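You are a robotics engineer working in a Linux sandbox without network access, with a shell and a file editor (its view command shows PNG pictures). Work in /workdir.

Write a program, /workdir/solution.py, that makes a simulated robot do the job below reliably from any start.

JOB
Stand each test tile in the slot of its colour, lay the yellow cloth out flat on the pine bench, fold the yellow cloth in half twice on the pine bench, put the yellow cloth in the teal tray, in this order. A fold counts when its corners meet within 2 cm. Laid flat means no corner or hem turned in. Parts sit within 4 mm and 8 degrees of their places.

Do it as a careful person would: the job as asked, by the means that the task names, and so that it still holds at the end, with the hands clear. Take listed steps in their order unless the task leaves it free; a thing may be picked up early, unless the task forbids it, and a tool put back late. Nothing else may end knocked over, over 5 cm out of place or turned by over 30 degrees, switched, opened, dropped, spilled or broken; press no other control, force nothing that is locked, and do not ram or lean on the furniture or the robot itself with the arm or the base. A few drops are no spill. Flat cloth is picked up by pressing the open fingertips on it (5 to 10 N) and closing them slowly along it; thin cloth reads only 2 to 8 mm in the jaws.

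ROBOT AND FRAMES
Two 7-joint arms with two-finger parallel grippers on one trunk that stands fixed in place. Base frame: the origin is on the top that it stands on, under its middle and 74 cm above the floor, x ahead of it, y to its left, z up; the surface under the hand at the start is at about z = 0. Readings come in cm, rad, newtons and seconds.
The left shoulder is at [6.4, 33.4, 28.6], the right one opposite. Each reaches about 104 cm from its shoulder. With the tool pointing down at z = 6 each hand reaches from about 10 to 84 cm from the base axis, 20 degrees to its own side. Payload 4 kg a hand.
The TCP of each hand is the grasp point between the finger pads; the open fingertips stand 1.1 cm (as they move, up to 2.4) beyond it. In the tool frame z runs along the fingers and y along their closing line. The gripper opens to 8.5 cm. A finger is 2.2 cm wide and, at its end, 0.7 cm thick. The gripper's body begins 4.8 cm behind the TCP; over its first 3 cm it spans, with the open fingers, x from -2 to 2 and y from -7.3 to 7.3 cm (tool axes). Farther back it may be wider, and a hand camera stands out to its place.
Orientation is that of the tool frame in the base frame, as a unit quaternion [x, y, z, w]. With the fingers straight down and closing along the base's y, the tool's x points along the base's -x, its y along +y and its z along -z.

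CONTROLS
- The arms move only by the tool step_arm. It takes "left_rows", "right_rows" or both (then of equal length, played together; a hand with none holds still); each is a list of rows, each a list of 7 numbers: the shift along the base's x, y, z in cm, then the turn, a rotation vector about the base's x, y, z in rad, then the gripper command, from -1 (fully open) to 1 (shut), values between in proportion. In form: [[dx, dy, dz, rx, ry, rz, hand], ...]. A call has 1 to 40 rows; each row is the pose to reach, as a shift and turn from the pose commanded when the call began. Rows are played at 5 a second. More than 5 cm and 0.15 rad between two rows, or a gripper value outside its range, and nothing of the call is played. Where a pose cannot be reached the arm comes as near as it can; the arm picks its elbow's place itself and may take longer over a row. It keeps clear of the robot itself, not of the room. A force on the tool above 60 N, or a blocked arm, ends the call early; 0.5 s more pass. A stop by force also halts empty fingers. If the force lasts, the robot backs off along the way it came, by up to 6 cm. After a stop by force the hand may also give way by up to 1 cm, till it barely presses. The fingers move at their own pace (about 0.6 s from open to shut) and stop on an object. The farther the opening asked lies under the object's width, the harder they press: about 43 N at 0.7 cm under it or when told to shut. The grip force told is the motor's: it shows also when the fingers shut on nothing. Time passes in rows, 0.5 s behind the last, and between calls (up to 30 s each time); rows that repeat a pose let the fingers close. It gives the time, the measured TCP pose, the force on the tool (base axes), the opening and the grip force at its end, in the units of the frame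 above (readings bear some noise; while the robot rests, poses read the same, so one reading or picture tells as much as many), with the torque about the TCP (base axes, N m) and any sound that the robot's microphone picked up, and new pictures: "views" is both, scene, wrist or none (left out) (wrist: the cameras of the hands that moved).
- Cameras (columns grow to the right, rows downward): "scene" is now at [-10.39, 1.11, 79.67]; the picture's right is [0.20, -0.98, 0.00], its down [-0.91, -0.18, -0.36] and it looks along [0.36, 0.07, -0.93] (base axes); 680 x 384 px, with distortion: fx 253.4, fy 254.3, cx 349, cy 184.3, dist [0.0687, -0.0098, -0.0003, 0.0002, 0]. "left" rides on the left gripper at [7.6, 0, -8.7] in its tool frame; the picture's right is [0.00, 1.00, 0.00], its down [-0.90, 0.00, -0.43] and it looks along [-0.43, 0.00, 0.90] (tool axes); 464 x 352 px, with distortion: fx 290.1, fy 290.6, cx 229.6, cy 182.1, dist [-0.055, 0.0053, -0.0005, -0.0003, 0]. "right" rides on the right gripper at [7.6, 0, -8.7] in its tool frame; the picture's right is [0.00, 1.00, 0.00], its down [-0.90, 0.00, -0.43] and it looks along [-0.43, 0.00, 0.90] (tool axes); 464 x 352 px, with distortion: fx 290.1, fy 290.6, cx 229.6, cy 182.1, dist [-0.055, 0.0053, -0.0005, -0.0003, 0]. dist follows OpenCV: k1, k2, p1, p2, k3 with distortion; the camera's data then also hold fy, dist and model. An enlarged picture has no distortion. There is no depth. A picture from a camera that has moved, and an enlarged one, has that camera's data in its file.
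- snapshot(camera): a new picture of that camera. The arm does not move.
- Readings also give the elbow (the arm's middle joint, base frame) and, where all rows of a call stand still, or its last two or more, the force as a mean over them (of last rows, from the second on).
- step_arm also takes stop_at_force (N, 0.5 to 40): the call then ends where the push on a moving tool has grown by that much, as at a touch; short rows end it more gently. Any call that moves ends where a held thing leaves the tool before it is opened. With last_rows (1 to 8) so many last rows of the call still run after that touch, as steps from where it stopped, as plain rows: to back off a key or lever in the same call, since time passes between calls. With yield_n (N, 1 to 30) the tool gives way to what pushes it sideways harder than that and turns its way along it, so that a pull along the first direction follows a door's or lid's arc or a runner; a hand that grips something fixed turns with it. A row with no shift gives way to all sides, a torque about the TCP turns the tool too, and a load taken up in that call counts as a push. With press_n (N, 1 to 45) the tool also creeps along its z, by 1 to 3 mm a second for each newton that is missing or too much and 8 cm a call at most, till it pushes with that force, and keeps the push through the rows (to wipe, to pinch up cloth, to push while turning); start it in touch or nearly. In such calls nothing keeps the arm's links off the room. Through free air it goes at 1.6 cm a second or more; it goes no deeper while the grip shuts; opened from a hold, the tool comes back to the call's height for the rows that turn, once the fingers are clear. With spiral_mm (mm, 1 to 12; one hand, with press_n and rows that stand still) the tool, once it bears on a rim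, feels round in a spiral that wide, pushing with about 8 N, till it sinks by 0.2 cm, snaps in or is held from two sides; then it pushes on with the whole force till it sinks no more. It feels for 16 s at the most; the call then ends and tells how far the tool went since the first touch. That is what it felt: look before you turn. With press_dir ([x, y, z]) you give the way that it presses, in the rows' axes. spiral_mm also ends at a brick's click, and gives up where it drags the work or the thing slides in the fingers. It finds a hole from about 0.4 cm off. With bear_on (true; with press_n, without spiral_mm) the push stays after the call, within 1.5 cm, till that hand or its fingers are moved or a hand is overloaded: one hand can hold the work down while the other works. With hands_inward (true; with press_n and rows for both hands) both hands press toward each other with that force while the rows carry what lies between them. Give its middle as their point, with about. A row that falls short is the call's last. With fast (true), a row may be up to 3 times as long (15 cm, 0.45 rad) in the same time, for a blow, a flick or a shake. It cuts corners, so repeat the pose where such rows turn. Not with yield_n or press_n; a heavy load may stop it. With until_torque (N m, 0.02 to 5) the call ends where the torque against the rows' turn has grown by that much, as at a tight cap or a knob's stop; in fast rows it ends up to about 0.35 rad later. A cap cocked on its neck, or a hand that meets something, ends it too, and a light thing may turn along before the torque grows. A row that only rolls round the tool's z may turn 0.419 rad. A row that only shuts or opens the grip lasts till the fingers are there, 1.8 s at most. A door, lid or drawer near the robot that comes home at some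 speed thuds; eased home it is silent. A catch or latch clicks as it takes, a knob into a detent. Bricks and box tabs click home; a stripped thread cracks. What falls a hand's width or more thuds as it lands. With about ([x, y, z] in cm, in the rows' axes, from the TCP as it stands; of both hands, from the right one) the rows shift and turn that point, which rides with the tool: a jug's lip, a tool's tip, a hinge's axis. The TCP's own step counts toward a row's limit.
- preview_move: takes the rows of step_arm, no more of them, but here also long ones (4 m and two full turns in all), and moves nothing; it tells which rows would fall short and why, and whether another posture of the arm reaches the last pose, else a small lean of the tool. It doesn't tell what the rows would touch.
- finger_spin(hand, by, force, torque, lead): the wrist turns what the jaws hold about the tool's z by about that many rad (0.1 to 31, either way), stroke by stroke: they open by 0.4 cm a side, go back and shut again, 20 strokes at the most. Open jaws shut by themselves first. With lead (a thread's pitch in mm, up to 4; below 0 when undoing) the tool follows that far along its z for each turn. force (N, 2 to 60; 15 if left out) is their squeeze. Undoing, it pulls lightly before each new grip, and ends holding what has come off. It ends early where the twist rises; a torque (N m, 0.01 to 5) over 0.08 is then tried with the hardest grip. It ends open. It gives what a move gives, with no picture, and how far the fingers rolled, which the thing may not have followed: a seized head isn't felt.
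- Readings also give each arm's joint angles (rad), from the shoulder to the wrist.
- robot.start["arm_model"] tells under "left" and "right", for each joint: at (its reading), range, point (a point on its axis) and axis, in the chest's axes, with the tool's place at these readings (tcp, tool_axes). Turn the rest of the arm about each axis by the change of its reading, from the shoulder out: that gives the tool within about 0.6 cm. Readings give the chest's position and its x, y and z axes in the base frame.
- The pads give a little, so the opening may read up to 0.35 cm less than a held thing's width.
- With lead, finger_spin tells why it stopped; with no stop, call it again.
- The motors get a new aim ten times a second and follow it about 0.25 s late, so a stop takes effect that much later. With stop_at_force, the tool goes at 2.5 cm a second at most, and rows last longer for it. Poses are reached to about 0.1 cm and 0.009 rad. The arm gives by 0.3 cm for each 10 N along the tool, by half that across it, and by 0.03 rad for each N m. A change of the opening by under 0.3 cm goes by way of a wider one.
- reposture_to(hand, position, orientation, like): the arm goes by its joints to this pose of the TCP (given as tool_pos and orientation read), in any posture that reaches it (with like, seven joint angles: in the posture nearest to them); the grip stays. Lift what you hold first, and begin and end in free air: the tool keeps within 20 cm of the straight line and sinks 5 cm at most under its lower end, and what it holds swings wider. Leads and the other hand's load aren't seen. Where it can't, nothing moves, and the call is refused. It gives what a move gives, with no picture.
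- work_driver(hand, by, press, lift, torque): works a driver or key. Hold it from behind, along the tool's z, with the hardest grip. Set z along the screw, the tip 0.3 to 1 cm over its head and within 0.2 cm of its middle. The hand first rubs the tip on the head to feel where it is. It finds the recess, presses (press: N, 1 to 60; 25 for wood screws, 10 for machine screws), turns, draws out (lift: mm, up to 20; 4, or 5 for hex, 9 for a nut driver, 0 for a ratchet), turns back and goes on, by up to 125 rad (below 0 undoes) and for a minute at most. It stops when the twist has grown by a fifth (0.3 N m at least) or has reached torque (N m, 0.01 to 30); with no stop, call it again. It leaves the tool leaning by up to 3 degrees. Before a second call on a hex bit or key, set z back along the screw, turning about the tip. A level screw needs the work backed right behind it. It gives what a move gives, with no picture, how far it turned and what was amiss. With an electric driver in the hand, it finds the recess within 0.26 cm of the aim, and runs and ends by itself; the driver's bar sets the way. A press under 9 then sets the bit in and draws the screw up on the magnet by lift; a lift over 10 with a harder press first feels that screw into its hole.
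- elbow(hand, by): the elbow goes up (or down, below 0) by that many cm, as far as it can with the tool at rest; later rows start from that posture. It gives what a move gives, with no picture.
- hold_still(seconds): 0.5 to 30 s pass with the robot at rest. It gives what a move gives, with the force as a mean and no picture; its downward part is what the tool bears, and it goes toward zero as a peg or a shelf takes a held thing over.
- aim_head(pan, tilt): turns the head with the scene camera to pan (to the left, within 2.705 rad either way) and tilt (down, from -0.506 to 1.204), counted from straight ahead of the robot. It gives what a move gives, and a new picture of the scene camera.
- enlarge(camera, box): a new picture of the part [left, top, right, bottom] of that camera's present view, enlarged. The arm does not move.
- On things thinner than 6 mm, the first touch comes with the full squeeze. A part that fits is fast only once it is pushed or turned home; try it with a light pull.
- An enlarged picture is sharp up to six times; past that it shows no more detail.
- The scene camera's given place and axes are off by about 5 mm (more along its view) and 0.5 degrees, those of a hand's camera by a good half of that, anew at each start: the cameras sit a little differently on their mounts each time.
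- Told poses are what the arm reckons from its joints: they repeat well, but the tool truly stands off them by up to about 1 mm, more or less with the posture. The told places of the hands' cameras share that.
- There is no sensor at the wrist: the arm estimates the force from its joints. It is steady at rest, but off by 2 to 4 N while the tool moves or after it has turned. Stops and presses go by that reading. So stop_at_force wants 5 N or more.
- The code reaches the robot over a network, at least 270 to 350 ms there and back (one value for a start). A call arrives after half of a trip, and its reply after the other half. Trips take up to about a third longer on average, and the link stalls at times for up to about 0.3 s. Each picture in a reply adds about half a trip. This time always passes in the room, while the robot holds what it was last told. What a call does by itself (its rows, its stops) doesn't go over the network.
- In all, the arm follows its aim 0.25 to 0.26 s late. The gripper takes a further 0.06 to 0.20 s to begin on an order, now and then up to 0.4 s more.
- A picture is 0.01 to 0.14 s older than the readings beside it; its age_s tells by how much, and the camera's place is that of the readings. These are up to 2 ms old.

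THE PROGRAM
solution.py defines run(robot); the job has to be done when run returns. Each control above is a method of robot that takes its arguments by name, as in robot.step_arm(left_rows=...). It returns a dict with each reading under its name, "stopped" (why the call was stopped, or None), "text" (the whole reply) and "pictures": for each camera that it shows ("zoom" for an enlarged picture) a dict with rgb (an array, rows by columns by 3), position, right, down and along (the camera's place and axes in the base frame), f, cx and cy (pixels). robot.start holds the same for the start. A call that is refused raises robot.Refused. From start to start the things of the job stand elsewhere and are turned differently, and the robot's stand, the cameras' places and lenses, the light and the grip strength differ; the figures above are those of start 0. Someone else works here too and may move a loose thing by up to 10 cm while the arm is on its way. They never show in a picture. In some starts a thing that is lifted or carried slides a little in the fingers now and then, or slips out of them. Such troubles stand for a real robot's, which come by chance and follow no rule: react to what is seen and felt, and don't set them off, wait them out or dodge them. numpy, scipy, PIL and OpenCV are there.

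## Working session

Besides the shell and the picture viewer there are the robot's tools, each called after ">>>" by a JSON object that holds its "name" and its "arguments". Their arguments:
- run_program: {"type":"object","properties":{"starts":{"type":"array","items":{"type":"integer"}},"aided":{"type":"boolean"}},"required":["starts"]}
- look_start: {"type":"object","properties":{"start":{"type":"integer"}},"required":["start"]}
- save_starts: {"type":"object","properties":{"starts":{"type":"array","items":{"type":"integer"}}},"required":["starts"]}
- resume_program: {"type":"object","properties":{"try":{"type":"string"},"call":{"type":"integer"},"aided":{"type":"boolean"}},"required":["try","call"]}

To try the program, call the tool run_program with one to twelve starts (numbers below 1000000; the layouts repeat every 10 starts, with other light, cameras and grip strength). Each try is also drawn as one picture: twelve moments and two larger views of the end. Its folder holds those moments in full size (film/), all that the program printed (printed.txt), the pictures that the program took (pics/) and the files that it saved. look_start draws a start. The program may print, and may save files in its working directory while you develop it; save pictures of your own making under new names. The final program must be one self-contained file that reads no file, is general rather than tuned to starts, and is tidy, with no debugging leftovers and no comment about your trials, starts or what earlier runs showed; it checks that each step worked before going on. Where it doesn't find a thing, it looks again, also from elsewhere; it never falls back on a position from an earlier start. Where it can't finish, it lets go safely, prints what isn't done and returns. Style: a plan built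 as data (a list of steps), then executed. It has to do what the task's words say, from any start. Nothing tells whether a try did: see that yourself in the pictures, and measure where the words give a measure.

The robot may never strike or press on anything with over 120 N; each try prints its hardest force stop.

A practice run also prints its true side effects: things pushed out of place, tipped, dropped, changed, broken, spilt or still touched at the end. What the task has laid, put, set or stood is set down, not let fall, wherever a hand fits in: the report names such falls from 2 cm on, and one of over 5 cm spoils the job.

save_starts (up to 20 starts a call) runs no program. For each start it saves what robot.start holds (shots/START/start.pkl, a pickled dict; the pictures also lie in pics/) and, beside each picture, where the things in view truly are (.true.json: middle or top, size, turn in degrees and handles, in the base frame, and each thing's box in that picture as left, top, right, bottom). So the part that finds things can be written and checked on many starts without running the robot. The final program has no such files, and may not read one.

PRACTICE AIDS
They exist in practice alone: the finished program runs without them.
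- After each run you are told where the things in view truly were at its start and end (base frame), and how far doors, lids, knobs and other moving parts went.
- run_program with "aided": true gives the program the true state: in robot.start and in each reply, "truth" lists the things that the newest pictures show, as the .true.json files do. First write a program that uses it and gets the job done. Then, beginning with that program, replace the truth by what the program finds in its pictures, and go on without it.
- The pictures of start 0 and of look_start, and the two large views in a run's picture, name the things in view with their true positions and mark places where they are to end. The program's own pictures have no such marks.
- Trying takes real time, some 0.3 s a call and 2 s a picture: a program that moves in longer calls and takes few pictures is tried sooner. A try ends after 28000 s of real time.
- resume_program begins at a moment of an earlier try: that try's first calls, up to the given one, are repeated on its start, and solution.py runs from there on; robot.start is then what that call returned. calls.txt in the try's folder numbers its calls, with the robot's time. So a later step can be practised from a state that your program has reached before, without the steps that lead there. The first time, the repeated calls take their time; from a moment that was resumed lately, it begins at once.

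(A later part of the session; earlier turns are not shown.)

>>> {"name": "run_program", "arguments": {"starts": [120,121,122,123,124,125,126,127,128,129], "aided": false}}

```text
start 120: the program ran to its end; ended at 432 s after 146 calls; force stops 0; side effects: none; picture: runs/049_start120/film.png
truly, at the start (base frame, cm): curing rest middle [38.8, -63.7, 2.3], turned 99.0 degrees; green test tile middle [38.0, -77.0, 3.9], turned 99.0 degrees; red test tile middle [49.1, -75.3, 3.9], turned 99.0 degrees; cream test tile middle [32.5, -77.9, 3.9], turned 99.0 degrees; blue test tile middle [43.6, -76.2, 3.9], turned 99.0 degrees; yellow cloth middle [23.9, -14.1, 1.7], its own corners [[25.1, -12.3, 1.4], [36.3, -14.5, 0.9], [19.9, -20.1, 0.1], [12.4, -9.5, 0.1]], 28% lying open; pine bench top [17.0, -24.2, 0.0], turned -90.0 degrees; linen tray top [46.9, -17.4, 0.4], turned 89.0 degrees; curing leaflet middle [3.8, -61.2, 13.3], turned 95.0 degrees; teal tray middle [46.9, -17.4, 1.3], turned 89.0 degrees; curing board middle [39.7, -69.7, 0.5], turned 99.0 degrees; blue work shorts middle [40.1, 16.9, 3.4], its own corners (two of the hem, then the upper outer ends) [[44.7, 15.9, 0.1], [43.8, 28.8, 0.1], [33.4, 28.7, 0.6], [30.8, 13.9, 0.2]], the middle of its top edge [38.1, 24.5, 0.1], 18% lying open
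truly, at the end (base frame, cm): curing rest middle [38.8, -63.7, 2.3], turned 99.0 degrees; green test tile middle [45.6, -62.6, 5.1], turned 98.0 degrees; yellow cloth middle [46.6, -18.0, 0.8], its own corners [[40.1, -24.9, 0.6], [40.4, -24.6, 0.5], [41.4, -24.9, 0.5], [40.6, -24.0, 1.1]], 26% lying open; pine bench top [17.0, -24.2, 0.0], turned -90.0 degrees; linen tray top [47.9, -17.3, 0.4], turned 90.0 degrees; blue work shorts middle [40.3, 17.0, 3.3], its own corners (two of the hem, then the upper outer ends) [[44.7, 15.9, 0.1], [43.8, 28.8, 0.1], [33.4, 28.7, 0.6], [30.8, 13.9, 0.2]], the middle of its top edge [38.1, 24.5, 0.1], 18% lying open; teal tray middle [47.9, -17.3, 1.3], turned 90.0 degrees; folded blue shorts middle [33.9, 59.5, 2.4], turned 91.0 degrees; folded blue shorts middle [34.7, 59.8, 0.8], turned 89.0 degrees
The job is done.

start 121: the program ran to its end; ended at 874 s after 269 calls; force stops 0; side effects: none; picture: runs/049_start121/film.png
truly, at the start (base frame, cm): curing rest middle [37.5, -77.3, 2.3], turned 85.0 degrees; green test tile middle [33.5, -90.0, 3.9], turned 85.0 degrees; red test tile middle [44.6, -91.0, 3.9], turned 85.0 degrees; cream test tile middle [27.9, -89.4, 3.9], turned 85.0 degrees; blue test tile middle [39.1, -90.5, 3.9], turned 85.0 degrees; yellow cloth middle [23.9, -29.1, 1.7], its own corners [[25.1, -27.3, 1.4], [36.3, -29.5, 0.9], [19.9, -35.1, 0.1], [12.4, -24.5, 0.1]], 28% lying open; pine bench top [17.0, -39.2, 0.0], turned -90.0 degrees; linen tray top [46.8, -30.9, 0.4], turned 93.0 degrees; curing leaflet middle [9.1, -81.9, 13.3], turned 91.0 degrees; blue work shorts middle [40.1, 1.9, 3.4], its own corners (two of the hem, then the upper outer ends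) [[44.7, 0.9, 0.1], [43.8, 13.8, 0.1], [33.4, 13.7, 0.6], [30.8, -1.1, 0.2]], the middle of its top edge [38.1, 9.5, 0.1], 18% lying open; teal tray middle [46.8, -30.9, 1.3], turned 93.0 degrees; curing board middle [36.9, -83.3, 0.5], turned 85.0 degrees
truly, at the end (base frame, cm): yellow cloth middle [46.6, -31.3, 0.7], its own corners [[40.2, -37.8, 0.8], [40.3, -37.8, 0.5], [40.5, -38.1, 0.5], [40.2, -37.8, 0.9]], 26% lying open; pine bench top [17.0, -39.2, 0.0], turned -90.0 degrees; linen tray top [47.7, -30.9, 0.4], turned 90.0 degrees; blue work shorts middle [40.3, 2.0, 3.3], its own corners (two of the hem, then the upper outer ends) [[44.7, 0.9, 0.1], [43.8, 13.9, 0.1], [33.4, 13.7, 0.6], [30.8, -1.1, 0.2]], the middle of its top edge [38.1, 9.5, 0.1], 18% lying open; folded blue shorts middle [33.9, 44.5, 2.4], turned 91.0 degrees; folded blue shorts middle [34.7, 44.8, 0.8], turned 89.0 degrees; teal tray middle [47.7, -30.9, 1.3], turned 90.0 degrees
The job is done.

start 122: the program ran to its end; ended at 621 s after 205 calls; force stops 0; side effects: none; picture: runs/049_start122/film.png
truly, at the start (base frame, cm): curing rest middle [41.4, -61.9, 2.3], turned 82.0 degrees; green test tile middle [36.8, -74.4, 3.9], turned 82.0 degrees; red test tile middle [47.8, -76.0, 3.9], turned 82.0 degrees; cream test tile middle [31.2, -73.6, 3.9], turned 82.0 degrees; blue test tile middle [42.3, -75.2, 3.9], turned 82.0 degrees; yellow cloth middle [23.9, -14.1, 1.7], its own corners [[25.1, -12.3, 1.4], [36.3, -14.5, 0.9], [19.9, -20.1, 0.1], [12.4, -9.5, 0.1]], 28% lying open; pine bench top [17.0, -24.2, 0.0], turned -90.0 degrees; linen tray top [45.5, -18.0, 0.4], turned 90.0 degrees; curing leaflet middle [10.6, -63.7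, 13.3], turned 100.0 degrees; teal tray middle [45.5, -18.0, 1.3], turned 90.0 degrees; blue work shorts middle [40.1, 16.9, 3.4], its own corners (two of the hem, then the upper outer ends) [[44.7, 15.9, 0.1], [43.8, 28.8, 0.1], [33.4, 28.7, 0.6], [30.8, 13.9, 0.2]], the middle of its top edge [38.1, 24.5, 0.1], 18% lying open; curing board middle [40.5, -67.9, 0.5], turned 82.0 degrees
truly, at the end (base frame, cm): curing rest middle [41.4, -61.9, 2.3], turned 82.0 degrees; green test tile middle [48.3, -62.9, 5.1], turned 82.0 degrees; red test tile middle [43.6, -62.1, 5.1], turned 82.0 degrees; yellow cloth middle [46.2, -15.7, 0.8], its own corners [[39.4, -22.3, 0.6], [40.0, -21.6, 1.6], [40.4, -22.0, 0.5], [39.6, -22.0, 0.6]], 26% lying open; pine bench top [17.0, -24.2, 0.0], turned -90.0 degrees; linen tray top [47.3, -17.8, 0.4], turned 90.0 degrees; blue work shorts middle [40.4, 17.1, 3.3], its own corners (two of the hem, then the upper outer ends) [[44.7, 15.9, 0.1], [43.8, 28.9, 0.1], [33.4, 28.7, 0.6], [30.8, 13.9, 0.2]], the middle of its top edge [38.1, 24.5, 0.1], 18% lying open; teal tray middle [47.3, -17.8, 1.3], turned 90.0 degrees; folded blue shorts middle [33.9, 59.5, 2.4], turned 91.0 degrees; folded blue shorts middle [34.7, 59.8, 0.8], turned 89.0 degrees
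The job is done.

start 123: the program ran to its end; ended at 1010 s after 310 calls; force stops 0; side effects: none; picture: runs/049_start123/film.png
truly, at the start (base frame, cm): curing rest middle [42.1, -60.9, 2.3], turned 88.0 degrees; green test tile middle [38.8, -73.8, 3.9], turned 88.0 degrees; red test tile middle [50.0, -74.2, 3.9], turned 88.0 degrees; cream test tile middle [33.2, -73.6, 3.9], turned 88.0 degrees; blue test tile middle [44.4, -74.0, 3.9], turned 88.0 degrees; yellow cloth middle [23.9, -14.1, 1.7], its own corners [[25.1, -12.3, 1.4], [36.3, -14.5, 0.9], [19.9, -20.1, 0.1], [12.4, -9.5, 0.1]], 28% lying open; pine bench top [17.0, -24.2, 0.0], turned -90.0 degrees; linen tray top [47.2, -14.5, 0.4], turned 89.0 degrees; curing leaflet middle [8.7, -62.9, 13.3], turned 109.0 degrees; teal tray middle [47.2, -14.5, 1.3], turned 89.0 degrees; blue work shorts middle [40.1, 16.9, 3.4], its own corners (two of the hem, then the upper outer ends) [[44.7, 15.9, 0.1], [43.8, 28.8, 0.1], [33.4, 28.7, 0.6], [30.8, 13.9, 0.2]], the middle of its top edge [38.1, 24.5, 0.1], 18% lying open; curing board middle [41.9, -66.9, 0.5], turned 88.0 degrees
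truly, at the end (base frame, cm): curing rest middle [42.1, -60.9, 2.3], turned 88.0 degrees; green test tile middle [48.9, -61.3, 5.1], turned 88.0 degrees; yellow cloth middle [47.3, -15.2, 1.0], its own corners [[41.0, -22.1, 0.9], [41.8, -21.8, 1.4], [42.9, -22.5, 0.9], [40.9, -21.3, 0.5]], 26% lying open; pine bench top [17.0, -24.2, 0.0], turned -90.0 degrees; linen tray top [48.5, -14.6, 0.4], turned 90.0 degrees; blue work shorts middle [40.4, 17.1, 3.3], its own corners (two of the hem, then the upper outer ends) [[44.7, 15.9, 0.1], [43.8, 28.9, 0.1], [33.3, 28.7, 0.6], [30.8, 13.9, 0.2]], the middle of its top edge [38.1, 24.5, 0.1], 18% lying open; folded blue shorts middle [33.9, 59.5, 2.4], turned 91.0 degrees; folded blue shorts middle [34.7, 59.8, 0.8], turned 89.0 degrees; teal tray middle [48.5, -14.6, 1.3], turned 90.0 degrees
Could not fold the cloth in half again: the cloth does not lie square.
The job is done.

start 124: the program ran to its end; ended at 1244 s after 385 calls; force stops 0; side effects: none; picture: runs/049_start124/film.png
truly, at the start (base frame, cm): curing rest middle [37.9, -75.8, 2.3], turned 92.0 degrees; green test tile middle [35.6, -88.8, 3.9], turned 92.0 degrees; red test tile middle [46.8, -88.4, 3.9], turned 92.0 degrees; cream test tile middle [30.0, -89.1, 3.9], turned 92.0 degrees; yellow cloth middle [23.9, -29.1, 1.7], its own corners [[25.1, -27.3, 1.4], [36.3, -29.6, 1.0], [19.9, -35.1, 0.1], [12.4, -24.5, 0.1]], 28% lying open; pine bench top [17.0, -39.2, 0.0], turned -90.0 degrees; linen tray top [45.7, -33.0, 0.4], turned 88.0 degrees; curing leaflet middle [5.8, -74.9, 13.3], turned 104.0 degrees; blue work shorts middle [40.1, 1.9, 3.4], its own corners (two of the hem, then the upper outer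 ends) [[44.7, 0.9, 0.1], [43.8, 13.8, 0.1], [33.4, 13.7, 0.6], [30.8, -1.1, 0.2]], the middle of its top edge [38.1, 9.5, 0.1], 18% lying open; curing board middle [38.1, -81.7, 0.5], turned 92.0 degrees
truly, at the end (base frame, cm): curing rest middle [37.9, -75.8, 2.3], turned 92.0 degrees; yellow cloth middle [47.6, -33.8, 0.8], its own corners [[41.1, -40.3, 1.3], [41.0, -40.1, 1.0], [41.5, -41.1, 0.9], [43.1, -40.8, 0.5]], 27% lying open; pine bench top [17.0, -39.2, 0.0], turned -90.0 degrees; linen tray top [48.3, -33.4, 0.4], turned 90.0 degrees; blue work shorts middle [40.4, 2.0, 3.2], its own corners (two of the hem, then the upper outer ends) [[44.7, 0.9, 0.1], [43.7, 13.9, 0.1], [33.3, 13.6, 0.6], [30.8, -1.1, 0.2]], the middle of its top edge [38.1, 9.5, 0.1], 18% lying open; folded blue shorts middle [33.9, 44.5, 2.4], turned 91.0 degrees; folded blue shorts middle [34.7, 44.8, 0.8], turned 89.0 degrees; teal tray middle [48.3, -33.4, 1.3], turned 90.0 degrees
Could not fold the cloth in half again: the cloth does not lie square.
The job is done.

start 125: the program ran to its end; ended at 815 s after 262 calls; force stops 0; side effects: none; picture: runs/049_start125/film.png
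truly, at the start (base frame, cm): curing rest middle [42.7, -63.4, 2.3], turned 60.0 degrees; green test tile middle [33.7, -73.3, 3.9], turned 60.0 degrees; red test tile middle [43.4, -78.9, 3.9], turned 60.0 degrees; cream test tile middle [28.9, -70.4, 3.9], turned 60.0 degrees; blue test tile middle [38.6, -76.1, 3.9], turned 60.0 degrees; yellow cloth middle [23.9, -14.1, 1.7], its own corners [[25.1, -12.3, 1.4], [36.4, -14.5, 0.9], [19.9, -20.1, 0.1], [12.4, -9.5, 0.1]], 28% lying open; pine bench top [17.0, -24.2, 0.0], turned -90.0 degrees; linen tray top [45.5, -18.0, 0.4], turned 90.0 degrees; curing leaflet middle [9.7, -67.9, 13.3], turned 94.0 degrees; curing board middle [39.7, -68.6, 0.5], turned 60.0 degrees; blue work shorts middle [40.1, 16.9, 3.4], its own corners (two of the hem, then the upper outer ends) [[44.7, 15.9, 0.1], [43.8, 28.8, 0.1], [33.4, 28.7, 0.6], [30.8, 13.9, 0.2]], the middle of its top edge [38.1, 24.5, 0.1], 18% lying open; teal tray middle [45.5, -18.0, 1.3], turned 90.0 degrees
truly, at the end (base frame, cm): curing rest middle [42.7, -63.4, 2.3], turned 60.0 degrees; yellow cloth middle [46.6, -18.1, 0.7], its own corners [[40.2, -24.7, 1.4], [40.6, -24.8, 0.5], [40.2, -24.8, 0.5], [40.2, -24.6, 0.8]], 26% lying open; pine bench top [17.0, -24.2, 0.0], turned -90.0 degrees; linen tray top [47.7, -17.7, 0.4], turned 90.0 degrees; blue work shorts middle [40.6, 17.2, 3.2], its own corners (two of the hem, then the upper outer ends) [[44.7, 15.9, 0.1], [43.7, 29.1, 0.1], [33.3, 28.7, 0.6], [30.8, 13.9, 0.2]], the middle of its top edge [38.1, 24.6, 0.1], 18% lying open; teal tray middle [47.7, -17.7, 1.3], turned 90.0 degrees; folded blue shorts middle [33.9, 59.5, 2.4], turned 91.0 degrees; folded blue shorts middle [34.7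, 59.8, 0.8], turned 89.0 degrees
The job is done.

start 126: the program ran to its end; ended at 718 s after 227 calls; force stops 0; side effects: none; picture: runs/049_start126/film.png
truly, at the start (base frame, cm): curing rest middle [41.9, -60.8, 2.3], turned 88.0 degrees; green test tile middle [38.6, -73.7, 3.9], turned 88.0 degrees; red test tile middle [49.8, -74.1, 3.9], turned 88.0 degrees; cream test tile middle [33.0, -73.5, 3.9], turned 88.0 degrees; blue test tile middle [44.2, -73.9, 3.9], turned 88.0 degrees; yellow cloth middle [23.9, -14.1, 1.7], its own corners [[25.1, -12.3, 1.4], [36.3, -14.5, 0.9], [19.9, -20.1, 0.1], [12.4, -9.5, 0.1]], 28% lying open; pine bench top [17.0, -24.2, 0.0], turned -90.0 degrees; linen tray top [45.5, -18.0, 0.4], turned 90.0 degrees; curing leaflet middle [13.5, -63.6, 13.3], turned 87.0 degrees; teal tray middle [45.5, -18.0, 1.3], turned 90.0 degrees; blue work shorts middle [40.1, 16.9, 3.4], its own corners (two of the hem, then the upper outer ends) [[44.7, 15.9, 0.1], [43.8, 28.8, 0.1], [33.4, 28.7, 0.6], [30.8, 13.9, 0.2]], the middle of its top edge [38.1, 24.5, 0.1], 18% lying open; curing board middle [41.7, -66.8, 0.5], turned 88.0 degrees
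truly, at the end (base frame, cm): curing rest middle [41.9, -60.8, 2.3], turned 88.0 degrees; green test tile middle [48.8, -61.1, 5.1], turned 88.0 degrees; red test tile middle [44.2, -60.8, 5.1], turned 88.0 degrees; cream test tile middle [39.5, -60.7, 5.1], turned 88.0 degrees; blue test tile middle [34.9, -60.7, 5.1], turned 88.0 degrees; yellow cloth middle [46.3, -19.5, 0.7], its own corners [[39.7, -26.3, 0.6], [40.7, -26.3, 0.5], [40.0, -26.2, 1.0], [39.7, -25.9, 0.7]], 27% lying open; pine bench top [17.0, -24.2, 0.0], turned -90.0 degrees; linen tray top [47.6, -19.2, 0.4], turned 90.0 degrees; blue work shorts middle [40.4, 17.1, 3.3], its own corners (two of the hem, then the upper outer ends) [[44.7, 15.9, 0.1], [43.8, 28.9, 0.1], [33.4, 28.7, 0.6], [30.8, 13.9, 0.2]], the middle of its top edge [38.1, 24.5, 0.1], 18% lying open; teal tray middle [47.6, -19.2, 1.3], turned 90.0 degrees; folded blue shorts middle [33.9, 59.5, 2.4], turned 91.0 degrees; folded blue shorts middle [34.7, 59.8, 0.8], turned 89.0 degrees
The job is done.

start 127: the program ran to its end; ended at 646 s after 211 calls; force stops 0; side effects: none; picture: runs/049_start127/film.png
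truly, at the start (base frame, cm): curing rest middle [39.8, -63.8, 2.3], turned 96.0 degrees; green test tile middle [38.4, -77.0, 3.9], turned 96.0 degrees; red test tile middle [49.5, -75.8, 3.9], turned 96.0 degrees; cream test tile middle [32.8, -77.6, 3.9], turned 96.0 degrees; blue test tile middle [43.9, -76.4, 3.9], turned 96.0 degrees; yellow cloth middle [23.9, -14.1, 1.7], its own corners [[25.1, -12.3, 1.4], [36.3, -14.5, 0.9], [19.9, -20.1, 0.1], [12.4, -9.5, 0.1]], 28% lying open; pine bench top [17.0, -24.2, 0.0], turned -90.0 degrees; linen tray top [46.8, -17.4, 0.4], turned 92.0 degrees; teal tray middle [46.8, -17.4, 1.3], turned 92.0 degrees; curing leaflet middle [7.5, -63.2, 13.3], turned 80.0 degrees; blue work shorts middle [40.1, 16.9, 3.4], its own corners (two of the hem, then the upper outer ends) [[44.7, 15.9, 0.1], [43.8, 28.8, 0.1], [33.4, 28.7, 0.6], [30.8, 13.9, 0.2]], the middle of its top edge [38.1, 24.5, 0.1], 18% lying open; curing board middle [40.4, -69.7, 0.5], turned 96.0 degrees
truly, at the end (base frame, cm): curing rest middle [39.8, -63.8, 2.3], turned 96.0 degrees; yellow cloth middle [46.6, -17.9, 0.7], its own corners [[41.0, -24.7, 0.5], [40.4, -24.2, 0.7], [39.7, -24.1, 0.8], [39.9, -23.5, 0.8]], 27% lying open; pine bench top [17.0, -24.2, 0.0], turned -90.0 degrees; linen tray top [47.6, -17.6, 0.4], turned 90.0 degrees; blue work shorts middle [40.3, 17.0, 3.3], its own corners (two of the hem, then the upper outer ends) [[44.7, 15.9, 0.1], [43.8, 28.8, 0.1], [33.4, 28.7, 0.6], [30.8, 13.9, 0.2]], the middle of its top edge [38.1, 24.5, 0.1], 18% lying open; teal tray middle [47.6, -17.6, 1.3], turned 90.0 degrees; folded blue shorts middle [33.9, 59.5, 2.4], turned 91.0 degrees; folded blue shorts middle [34.7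, 59.8, 0.8], turned 89.0 degrees
The job is done.

start 128: the program ran to its end; ended at 1055 s after 318 calls; force stops 0; side effects: none; picture: runs/049_start128/film.png
truly, at the start (base frame, cm): curing rest middle [38.5, -77.0, 2.3], turned 88.0 degrees; red test tile middle [46.5, -90.3, 3.9], turned 88.0 degrees; cream test tile middle [29.7, -89.8, 3.9], turned 88.0 degrees; blue test tile middle [40.9, -90.1, 3.9], turned 88.0 degrees; yellow cloth middle [23.9, -29.1, 1.7], its own corners [[25.1, -27.3, 1.4], [36.5, -29.5, 0.9], [19.9, -35.1, 0.1], [12.4, -24.5, 0.1]], 28% lying open; pine bench top [17.0, -39.2, 0.0], turned -90.0 degrees; linen tray top [45.9, -34.2, 0.4], turned 93.0 degrees; curing leaflet middle [3.4, -68.5, 13.3], turned 105.0 degrees; blue work shorts middle [40.1, 1.9, 3.4], its own corners (two of the hem, then the upper outer ends) [[44.7, 0.9, 0.1], [43.8, 13.8, 0.1], [33.4, 13.7, 0.6], [30.8, -1.1, 0.2]], the middle of its top edge [38.1, 9.5, 0.1], 18% lying open
truly, at the end (base frame, cm): curing rest middle [38.5, -77.1, 2.3], turned 88.0 degrees; yellow cloth middle [47.3, -34.3, 0.8], its own corners [[40.7, -40.6, 0.8], [40.5, -40.3, 0.7], [41.5, -40.8, 0.5], [40.7, -40.4, 0.9]], 26% lying open; pine bench top [17.0, -39.2, 0.0], turned -90.0 degrees; linen tray top [48.3, -33.7, 0.4], turned 90.0 degrees; blue work shorts middle [40.6, 1.8, 3.2], its own corners (two of the hem, then the upper outer ends) [[44.7, 0.9, 0.1], [43.6, 14.0, 0.1], [33.2, 13.1, 0.6], [30.8, -1.1, 0.2]], the middle of its top edge [38.1, 9.3, 0.1], 18% lying open; folded blue shorts middle [33.9, 44.5, 2.4], turned 91.0 degrees; folded blue shorts middle [34.7, 44.8, 0.8], turned 89.0 degrees; teal tray middle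 [48.3, -33.7, 1.3], turned 90.0 degrees
Could not fold the cloth in half again: the cloth does not lie square.
The job is done.

start 129: the program ran to its end; ended at 576 s after 186 calls; force stops 0; side effects: none; picture: runs/049_start129/film.png
truly, at the start (base frame, cm): curing rest middle [38.6, -63.2, 2.3], turned 84.0 degrees; green test tile middle [34.3, -75.8, 3.9], turned 84.0 degrees; red test tile middle [45.5, -77.1, 3.9], turned 84.0 degrees; cream test tile middle [28.8, -75.2, 3.9], turned 84.0 degrees; blue test tile middle [39.9, -76.4, 3.9], turned 84.0 degrees; yellow cloth middle [23.9, -14.1, 1.7], its own corners [[25.1, -12.3, 1.4], [36.3, -14.5, 0.9], [19.9, -20.1, 0.1], [12.4, -9.5, 0.1]], 28% lying open; pine bench top [17.0, -24.2, 0.0], turned -90.0 degrees; linen tray top [46.8, -18.6, 0.4], turned 92.0 degrees; curing leaflet middle [1.5, -63.5, 13.3], turned 71.0 degrees; teal tray middle [46.8, -18.6, 1.3], turned 92.0 degrees; blue work shorts middle [40.1, 16.9, 3.4], its own corners (two of the hem, then the upper outer ends) [[44.7, 15.9, 0.1], [43.8, 28.8, 0.1], [33.4, 28.7, 0.6], [30.8, 13.9, 0.2]], the middle of its top edge [38.1, 24.5, 0.1], 18% lying open; curing board middle [37.9, -69.2, 0.5], turned 84.0 degrees
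truly, at the end (base frame, cm): curing rest middle [38.6, -63.2, 2.3], turned 84.0 degrees; green test tile middle [45.5, -64.0, 5.1], turned 83.0 degrees; yellow cloth middle [46.8, -18.6, 0.7], its own corners [[40.4, -24.9, 0.8], [40.1, -24.7, 0.7], [40.4, -24.9, 0.6], [40.5, -24.7, 0.5]], 27% lying open; pine bench top [17.0, -24.2, 0.0], turned -90.0 degrees; linen tray top [47.9, -18.5, 0.4], turned 90.0 degrees; blue work shorts middle [40.3, 17.0, 3.3], its own corners (two of the hem, then the upper outer ends) [[44.7, 15.9, 0.1], [43.8, 28.8, 0.1], [33.4, 28.7, 0.6], [30.8, 13.9, 0.2]], the middle of its top edge [38.1, 24.5, 0.1], 18% lying open; teal tray middle [47.9, -18.5, 1.3], turned 90.0 degrees; folded blue shorts middle [33.9, 59.5, 2.4], turned 91.0 degrees; folded blue shorts middle [34.7, 59.8, 0.8], turned 89.0 degrees
The job is done.
```

```bash
cd /workdir; python3 - <<'E'
import numpy as np, itertools
C={120:[[40.1,-24.9,0.6],[40.4,-24.6,0.5],[41.4,-24.9,0.5],[40.6,-24.0,1.1]],121:[[40.2,-37.8,0.8],[40.3,-37.8,0.5],[40.5,-38.1,0.5],[40.2,-37.8,0.9]],122:[[39.4,-22.3,0.6],[40.0,-21.6,1.6],[40.4,-22.0,0.5],[39.6,-22.0,0.6]],123:[[41.0,-22.1,0.9],[41.8,-21.8,1.4],[42.9,-22.5,0.9],[40.9,-21.3,0.5]],124:[[41.1,-40.3,1.3],[41.0,-40.1,1.0],[41.5,-41.1,0.9],[43.1,-40.8,0.5]],125:[[40.2,-24.7,1.4],[40.6,-24.8,0.5],[40.2,-24.8,0.5],[40.2,-24.6,0.8]],126:[[39.7,-26.3,0.6],[40.7,-26.3,0.5],[40.0,-26.2,1.0],[39.7,-25.9,0.7]],127:[[41.0,-24.7,0.5],[40.4,-24.2,0.7],[39.7,-24.1,0.8],[39.9,-23.5,0.8]],128:[[40.7,-40.6,0.8],[40.5,-40.3,0.7],[41.5,-40.8,0.5],[40.7,-40.4,0.9]],129:[[40.4,-24.9,0.8],[40.1,-24.7,0.7],[40.4,-24.9,0.6],[40.5,-24.7,0.5]]}
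for k,c in C.items():
    c=np.array(c); print(k, np.round([np.linalg.norm(c[i]-c[j]) for i,j in itertools.combinations(range(4),2)],2))
E
ls runs/049_start123 runs/049_start123/pics | tail -32; ls runs/049_start124/pics | tail -16; cat src/65_fold.py
```

```text
120 [0.44 1.3  1.14 1.04 0.87 1.35]
121 [0.32 0.52 0.1  0.36 0.41 0.58]
122 [1.36 1.05 0.36 1.24 1.15 0.81]
123 [0.99 1.94 0.9  1.4  1.37 2.37]
124 [0.37 0.98 2.21 1.12 2.27 1.68]
125 [0.99 0.91 0.61 0.4  0.54 0.36]
126 [1.   0.51 0.41 0.87 1.1  0.52]
127 [0.81 1.46 1.66 0.71 0.87 0.63]
128 [0.37 0.88 0.22 1.14 0.3  0.98]
129 [0.37 0.2  0.37 0.37 0.45 0.24]
344_left.json
344_left.png
344_right.json
344_right.png
345_left.json
345_left.png
345_right.json
345_right.png
346_left.json
346_left.png
346_right.json
346_right.png
347_left.json
347_left.png
347_right.json
347_right.png
353_left.json
353_left.png
353_right.json
353_right.png
354_left.json
354_left.png
354_right.json
354_right.png
356_left.json
356_left.png
356_right.json
356_right.png
361_left.json
361_left.png
361_right.json
361_right.png
432_left.json
432_left.png
432_right.json
432_right.png
433_left.json
433_left.png
433_right.json
433_right.png
435_left.json
435_left.png
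435_right.json
435_right.png
441_left.json
441_left.png
441_right.json
441_right.png
# ---------------------------------------------------------------- folding and stowing

FOLD1_WAY, AHEAD = toward(np.radians(50)), np.array([1.0, 0])
PACKET_X, RUNWAY, LAY_LEAN = 27.0, 19.0, 0.6
SCOOP_GAP, SCOOP_DEPTH = 3.0, 2.4
FOLD1_GAP, FOLD2_GAP, FOLD2_INSET, RIDGE = 4.5, 5.2, 2.3, 2.2
WHOLE, STRIP, PACKET = np.array([SIDE, SIDE]), np.array([SIDE / 2, SIDE]), np.array([SIDE / 2, SIDE / 2])


def release(rig, way):
    """Open the fingers a little and move on, so that the upper one strokes the held ridge down."""
    path = ((0, 0.1, 0.6, 0), (0.1, 0.3, 1.6, 0), (0.2, 0.35, 1.6, 0), (0.5, 0.35, 1.6, 0), (1.3, 0.25, 1.6, 0.1),
            (2.2, 0.1, 1.6, 0.2), (3.2, 0.1, 1.6, 0.3), (4, 0.3, 1.6, 0.3), (4.5, 5, 1.6, 0.3))
    rig.move({hand: [altered(p, xy=p[:2] + way * on, z=p[2] + up, lean=p[4:6] - way * back, gap=gap)
                     for on, up, gap, back in path] for hand, p in rig.aim.items()}, despite_loss=True)


def lay_by_crease(rig, end, way, drop):
    """Lift a held crease until the cloth hangs by drop, then drag it down along way to the poses end.

    The hems meet the bench at a shallow slope, so that both of them trail. The wrists lean ahead,
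    so that both halves leave the fingers straight and come out equally long."""
    def station(back, z):
        lean = LAY_LEAN * unit(way + AHEAD * np.interp(end['right'][0] - way[0] * back, [15, 33], [1, 0]))
        return {hand: altered(p, xy=p[:2] - way * back, z=z, lean=p[4:6] + lean) for hand, p in end.items()}

    held = {hand: rig.aim[hand] for hand in HANDS}
    lifting = [{hand: altered(p, z=drop * 0.7) for hand, p in held.items()}, *swing(held, station(RUNWAY, 0), [drop + 3.5] * 4)]
    laying = [station(RUNWAY - on, z) for on, z in ((0, drop + 0.6), (2.5, drop - 0.2), (7.5, drop - 1.3), (10, drop - 3.5),
                                                    (RUNWAY - 1.5, end['right'][2] + 0.8), (RUNWAY, end['right'][2]))]
    arrived = carry(rig, lifting, step=2.5) and carry(rig, laying, step=1.3) and holds(rig, HANDS)
    release(rig, way)
    return arrived


def turned(grips, turn, middle, z):
    """The shut grips, turned together about their middle and put with it at a new place."""
    centre, matrix = np.mean([p[:2] for p in grips.values()], 0), np.c_[toward(turn), across(toward(turn))]
    return {hand: altered(p, middle + matrix @ (p[:2] - centre), z, p[3] + turn, matrix @ p[4:6], 0)
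            for hand, p in grips.items()}


def first_crease(job, cloth):
    """Grips at the middles of the side hems; the strip is laid aslant, where both arms reach across it."""
    shape, side = Quadrangle(cloth), across(cloth.rectangle()[1])
    ends = {'left': shape.edge(side)[0], 'right': shape.edge(-side)[0]}
    side = unit(ends['left'] - ends['right'])
    grips = {hand: eased(hand, pose(ends[hand] - sign * side * 1.9, 0, heading(side), gap=FOLD1_GAP), side, 0.3)
             for sign, hand in zip((1, -1), HANDS)}
    return grips, -across(side), FOLD1_WAY, job.place + [0, 3]


def second_crease(job, cloth):
    """Grips across the strip; the hand at its open side stands upright to gather both layers."""
    hem, side = Quadrangle(cloth).edge(-FOLD1_WAY)
    grips = {'left': pose(hem + side * (cloth.rectangle()[2].min() - 1.9), 0, heading(side) + PI, side * 0.35, FOLD1_GAP),
             'right': pose(hem + side * FOLD2_INSET, 0, heading(side), gap=FOLD2_GAP)}
    return grips, -across(side), AHEAD, np.array([max(PACKET_X, job.tray_home[0] - 20), job.tray_home[1] + 1])


def expect(cloth, sizes, slack=0.0):
    if not has_shape(cloth, sizes, slack):
        raise Askew('the cloth does not lie square')
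    return cloth


def fold(job, crease, grasp, before, after, lay_z):
    """Fold the cloth in half by lifting its middle line and laying it down again."""
    for attempt in range(5):
        cloth = expect(job.find('cloth'), before, 0.15)
        grips, axis, way, place = crease(job, cloth)
        if take(job, cloth, grips, 1.0 + 0.2 * attempt, grasp):
            end = turned(grips, wrap(heading(way) - heading(axis)), place + way * (SIDE / 4 - RIDGE), lay_z)
            job.last_seen['cloth'] = place
            if not lay_by_crease(job.rig, end, way, SIDE / 2 - RIDGE):
                raise Askew('the cloth slipped while it was folded')
            return expect(job.find('cloth'), after)
    raise Askew('the fingers do not get hold of the cloth')


def draw_into_tray(rig, goal, way, turn):
    """Raise the held edge, draw the cloth in over the near rim and set it down at the far one."""
    held = {hand: rig.aim[hand] for hand in HANDS}
    end = turned(held, turn, goal + way * (SIDE / 4 - SCOOP_DEPTH), 1.6)
    stations = [{hand: altered(held[hand] + share * (end[hand] - held[hand]), z=z) for hand in HANDS}
                for share, z in ((0.03, 3.5), (0.12, 6), (0.5, 7), (0.8, 5), (1, 2.6), (1, 1.6))]
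    arrived = carry(rig, stations, step=1.3) and holds(rig, HANDS)
    opened = {hand: altered(rig.aim[hand], gap=2.4) for hand in HANDS}
    rig.move({hand: [p, p, p, altered(p, xy=p[:2] + 0.5 * way, z=3), altered(p, xy=p[:2] + 2 * way, z=HOVER_Z)]
              for hand, p in opened.items()})
    return arrived


def stow(job):
    """Take the folded cloth by its last crease and draw it into the tray."""
    for attempt, (z, tilt) in enumerate(((0.4, 0.2), (0.25, 0.08), (0.15, 0.02), (0.25, 0.08), (0.1, 0))):
        goal, way, _ = job.find('tray').rectangle()
        cloth = expect(job.find('cloth'), PACKET, 0.3)
        if ((goal - cloth.outline) @ way).min() < TRAY_HALF + FINGER_ROOM - 0.7:
            raise Askew('there is no room for a finger between the cloth and the tray')
        middle, axis, sizes = cloth.rectangle()
        side, crease, half = across(axis), middle + axis * (sizes[0] / 2 - SCOOP_DEPTH + SCOOP_GAP / 2), sizes[1] / 2
        grips = {'left': pose(crease + side * (half - 2), z + 0.25, heading(side) + PI, side * 0.3 + axis * tilt, SCOOP_GAP),
                 'right': pose(crease - side * (half - 2), z, heading(side), axis * tilt - side * 0.05, SCOOP_GAP)}
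        if not job.hover(grips, cloth, 1.8 + 0.4 * attempt):
            continue
        if not scoop(job.rig, grips, axis):
            job.let_go(HANDS)
            continue
        job.last_seen['cloth'] = goal
        if not draw_into_tray(job.rig, goal, way, heading(way) - heading(axis)):
            raise Askew('the cloth slipped on its way to the tray')
        cloth = expect(job.find('cloth'), PACKET, 0.5)
        goal, way, _ = Patch(cloth.picture, 'teal', goal, TRAY_RIM_Z).rectangle()
        if np.abs((cloth.outline - goal) @ np.c_[way, across(way)]).max() > TRAY_HALF:
            raise Askew('the cloth does not lie within the tray')
        return
    raise Askew('the fingers do not get hold of the folded cloth')
```

```bash
cd /workdir; cat src/30_shape.py; tail -45 runs/049_start123/calls.txt | cut -c1-150
```

```text
# ---------------------------------------------------------------- the cloth's outline

SIDE = 27.6


def stretch(cloth, index, start, end):
    """The outline from start to end, in cm along it from its point of this index."""
    steps = np.arange(start / cloth.CELL, end / cloth.CELL, np.sign(end - start)).astype(int)
    return cloth.outline[(index + steps) % len(cloth.outline)]


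def line_through(points):
    """Middle, direction and roughness of a run of points."""
    middle = points.mean(0)
    way = np.linalg.svd(points - middle, full_matrices=False)[2][0]
    return middle, way * np.sign(way @ (points[-1] - points[0])), float(np.std((points - middle) @ across(way)))


class Landmark:
    """A point of the outline, the lines that leave it, and how like a true corner it looks."""

    def __init__(self, cloth, index):
        self.index, self.at = index % len(cloth.outline), cloth.outline[index % len(cloth.outline)]
        a, self.forward, rough_a = line_through(stretch(cloth, index, 0.8, 5))
        b, self.backward, rough_b = line_through(stretch(cloth, index, -0.8, -5))
        angle = (heading(self.backward) - heading(self.forward)) % (2 * PI)
        if 0.8 < angle < 2.2:
            meeting = a + self.forward * np.linalg.solve(np.c_[self.forward, -self.backward], b - a)[0]
            self.at = meeting if length(meeting - self.at) < 0.9 else self.at
        inside = [self.at + u * self.forward + v * self.backward
                  for u, v in itertools.product(np.arange(0.7, 5, 0.5), repeat=2) if u + v < 6.5]
        square = np.exp(-((angle - PI / 2) / 0.33) ** 2 - (max(rough_a, rough_b) / 0.25) ** 2)
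        smooth = np.exp(-(cloth.unevenness(inside) / 0.07) ** 2)
        self.trueness = max(square * (0.55 + 0.45 * smooth), np.interp(angle, [1.1, 2.0], [0.4, 0]))


def corners_of(cloth):
    outline, reach = cloth.outline, int(2 / cloth.CELL)
    ahead, behind = np.roll(outline, -reach, 0) - outline, outline - np.roll(outline, reach, 0)
    turn = wrap(np.arctan2(ahead[:, 1], ahead[:, 0]) - np.arctan2(behind[:, 1], behind[:, 0]))
    sharpest = np.max([np.roll(turn, shift) for shift in range(-reach, reach + 1)], 0)
    return [Landmark(cloth, index) for index in np.flatnonzero((turn == sharpest) & (turn > 0.5))]


def flank_end(cloth, corner, sign):
    """Where the outline stops running straight on from a corner."""
    flank = stretch(cloth, corner.index, 0, sign * SIDE)
    count = 10
    while count < len(flank) and np.abs((flank[:count] - flank[0]) @ across(unit(flank[count] - flank[0]))).max() < 0.7:
        count += 2
    return Landmark(cloth, corner.index + sign * (count - 10))


def straightness(cloth, start, end):
    """Near one where the outline runs straight from start to end, else near zero."""
    run = (end.index - start.index) % len(cloth.outline) * cloth.CELL
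    inward = (stretch(cloth, start.index, 0, run) - start.at) @ across(unit(end.at - start.at))
    return np.exp(-(inward.min() / 2) ** 2 - (inward.max() / 3) ** 2)


def pairs_of(cloth, doubtful):
    """Pairs of places to hold, best first, as (merit, straightness, one, other); a whole hem is best."""
    corners = corners_of(cloth)
    pairs = list(itertools.combinations(corners, 2))
    pairs += [(corner, flank_end(cloth, corner, sign)) for corner in corners for sign in (1, -1)]
    rated = []
    for a, b in pairs:
        span, trueness = length(b.at - a.at), np.sort([a.trueness, b.trueness])
        if span > 14:
            straight = max(straightness(cloth, a, b), straightness(cloth, b, a))
            hem = straight * np.interp(span, [14, 22, 26, SIDE + 0.8, SIDE + 2], [0.3, 0.55, 1, 1, 0])
            merit = trueness @ [0.6, 1] + hem * (0.3 + trueness[1]) + 0.5 * min(span, 24) / 24
            merit -= 0.25 * sum(length(end.at - spot) < 6 for spot in doubtful for end in (a, b))
            rated.append((merit, straight, a, b))
    return sorted(rated, key=lambda pair: -pair[0])


class Quadrangle:
    """The outline as four straight edges: where they meet, and how far the cloth falls short of that."""

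    def __init__(self, cloth):
        outline, angle = cloth.outline, heading(cloth.rectangle()[1])
        ends = np.array([(outline @ toward(angle + PI / 4 + k * PI / 2)).argmax() for k in range(4)])
        runs = np.maximum((np.roll(ends, -1) - ends) % len(outline), 10) * cloth.CELL
        edges = [line_through(stretch(cloth, end, 0.12 * run, 0.88 * run)) for end, run in zip(ends, runs)]
        self.tips, self.ways = outline[ends], [edge[1] for edge in edges]
        self.corners = np.array([a + u * np.linalg.lstsq(np.c_[u, -v], b - a, rcond=None)[0][0]
                                 for (a, u, _), (b, v, _) in zip(edges[-1:] + edges[:-1], edges)])
        self.sides = np.linalg.norm(self.tips - np.roll(self.tips, 1, 0), axis=1)
        self.lacks = cdist(self.corners, outline).min(1)
        self.bluntness, self.waviness = self.lacks.max(), max(edge[2] for edge in edges)

    def off_square(self):
        """How far the worst tip lies from its place in the whole cloth's square."""
        tips = ((self.tips - self.tips.mean(0)) @ [1, 1j]) * (-1j) ** np.arange(4)
        return np.abs(tips - tips.sum() / abs(tips.sum()) * SIDE / np.sqrt(2)).max()

    def edge(self, way):
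        """The middle of the edge that faces this way, and the way inward from it."""
        ends = (self.corners + self.tips) / 2
        k = ((ends + np.roll(ends, 1, 0)) @ way).argmax()
        return (ends[k] + ends[k - 1]) / 2, across(unit(self.tips[k] - self.tips[k - 1]))


def blunt_corner(cloth, shape):
    k = shape.lacks.argmax()
    index = np.linalg.norm(cloth.outline - shape.corners[k], axis=1).argmin()
    middle, way, _ = line_through(stretch(cloth, index, -1.2, 1.2))
    return middle, unit(shape.ways[k - 1] - shape.ways[k] - across(way)), shape.bluntness


def tuck_of(cloth, doubtful):
    """Where a corner or hem seems turned in, as (place, way outward, depth of the flap); or None."""
    shape, found = Quadrangle(cloth), []
    if shape.waviness < 0.3 and shape.bluntness > (0.9 if cloth.area > 0.945 * SIDE ** 2 else 1.7):
        return blunt_corner(cloth, shape)
    if shape.waviness < 0.2 and cloth.area > 0.965 * SIDE ** 2:
        return None
    for k, edge in itertools.product(range(4), range(2)):
        along = shape.ways[k] if edge else -across(shape.ways[k - 1])
        local = (cloth.outline - shape.corners[k]) @ np.c_[along, across(along)]
        inside = np.minimum(local, SIDE - local)
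        lack = gaussian_filter1d(inside.min(1), 3, mode='wrap')
        index = (lack - 0.04 * inside.max(1)).argmax()
        middle, way, _ = line_through(stretch(cloth, index, -1.8, 1.8))
        fit = (np.exp(-(lack / 0.3) ** 2).sum() - (lack < -0.9).sum()) * cloth.CELL
        if lack[index] > 1.4:
            found.append((fit - 25 * sum(length(middle - spot) < 12 for spot in doubtful), middle, -across(way), lack[index]))
    fit, *tuck = max(found, key=lambda tuck: tuck[0], default=(0,))
    if fit > SIDE:
        return tuck
    return blunt_corner(cloth, shape) if shape.bluntness > 2.2 else None


def lies_flat(cloth, slack):
    shape = Quadrangle(cloth)
    skew = shape.off_square() / (1.25 if shape.bluntness < 0.7 else 1)
    return max(skew, shape.bluntness / 0.9, shape.waviness / 0.25, (1 - cloth.area / SIDE ** 2) / 0.03) < 1 + slack


def has_shape(cloth, sizes, slack):
    """Whether the outline is a rectangle of these sizes; layers that do not meet make it larger or blunt."""
    shape = Quadrangle(cloth)
    spare, bulk = np.sort(shape.sides) - np.repeat(sizes, 2), np.sort(cloth.rectangle()[2]) - sizes
    return max(spare.max() / 0.5, -spare.min() / 2.3, bulk.max() / 0.85, shape.bluntness / 1.5, shape.waviness / 0.29) < 1 + slack


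266 854.4 s step_arm
267 856.6 s step_arm
268 861.5 s step_arm
269 862.8 s step_arm
270 866.7 s step_arm
271 869.2 s step_arm
272 873.8 s reposture_to
273 878.3 s step_arm
274 880.5 s step_arm
275 887.4 s step_arm
276 889.3 s step_arm
277 893.4 s step_arm
278 899.0 s step_arm
279 901.9 s step_arm
280 905.5 s step_arm
281 907.8 s step_arm
282 912.8 s step_arm
283 915.8 s step_arm
284 919.5 s step_arm
285 931.8 s step_arm
286 934.1 s step_arm
287 936.0 s step_arm
288 941.0 s step_arm
289 946.5 s step_arm
290 949.4 s step_arm
291 952.9 s step_arm
292 955.1 s step_arm
293 958.6 s step_arm
294 963.1 s step_arm
295 965.2 s step_arm
296 966.7 s step_arm
297 970.3 s step_arm
298 972.5 s step_arm
299 975.9 s step_arm
300 978.6 s step_arm
301 982.8 s reposture_to
302 986.5 s step_arm
303 988.7 s step_arm
304 992.1 s step_arm
305 997.8 s step_arm
306 1001.1 s step_arm
307 1005.2 s step_arm
308 1007.3 s step_arm
309 1008.6 s step_arm
310 1009.9 s step_arm
```

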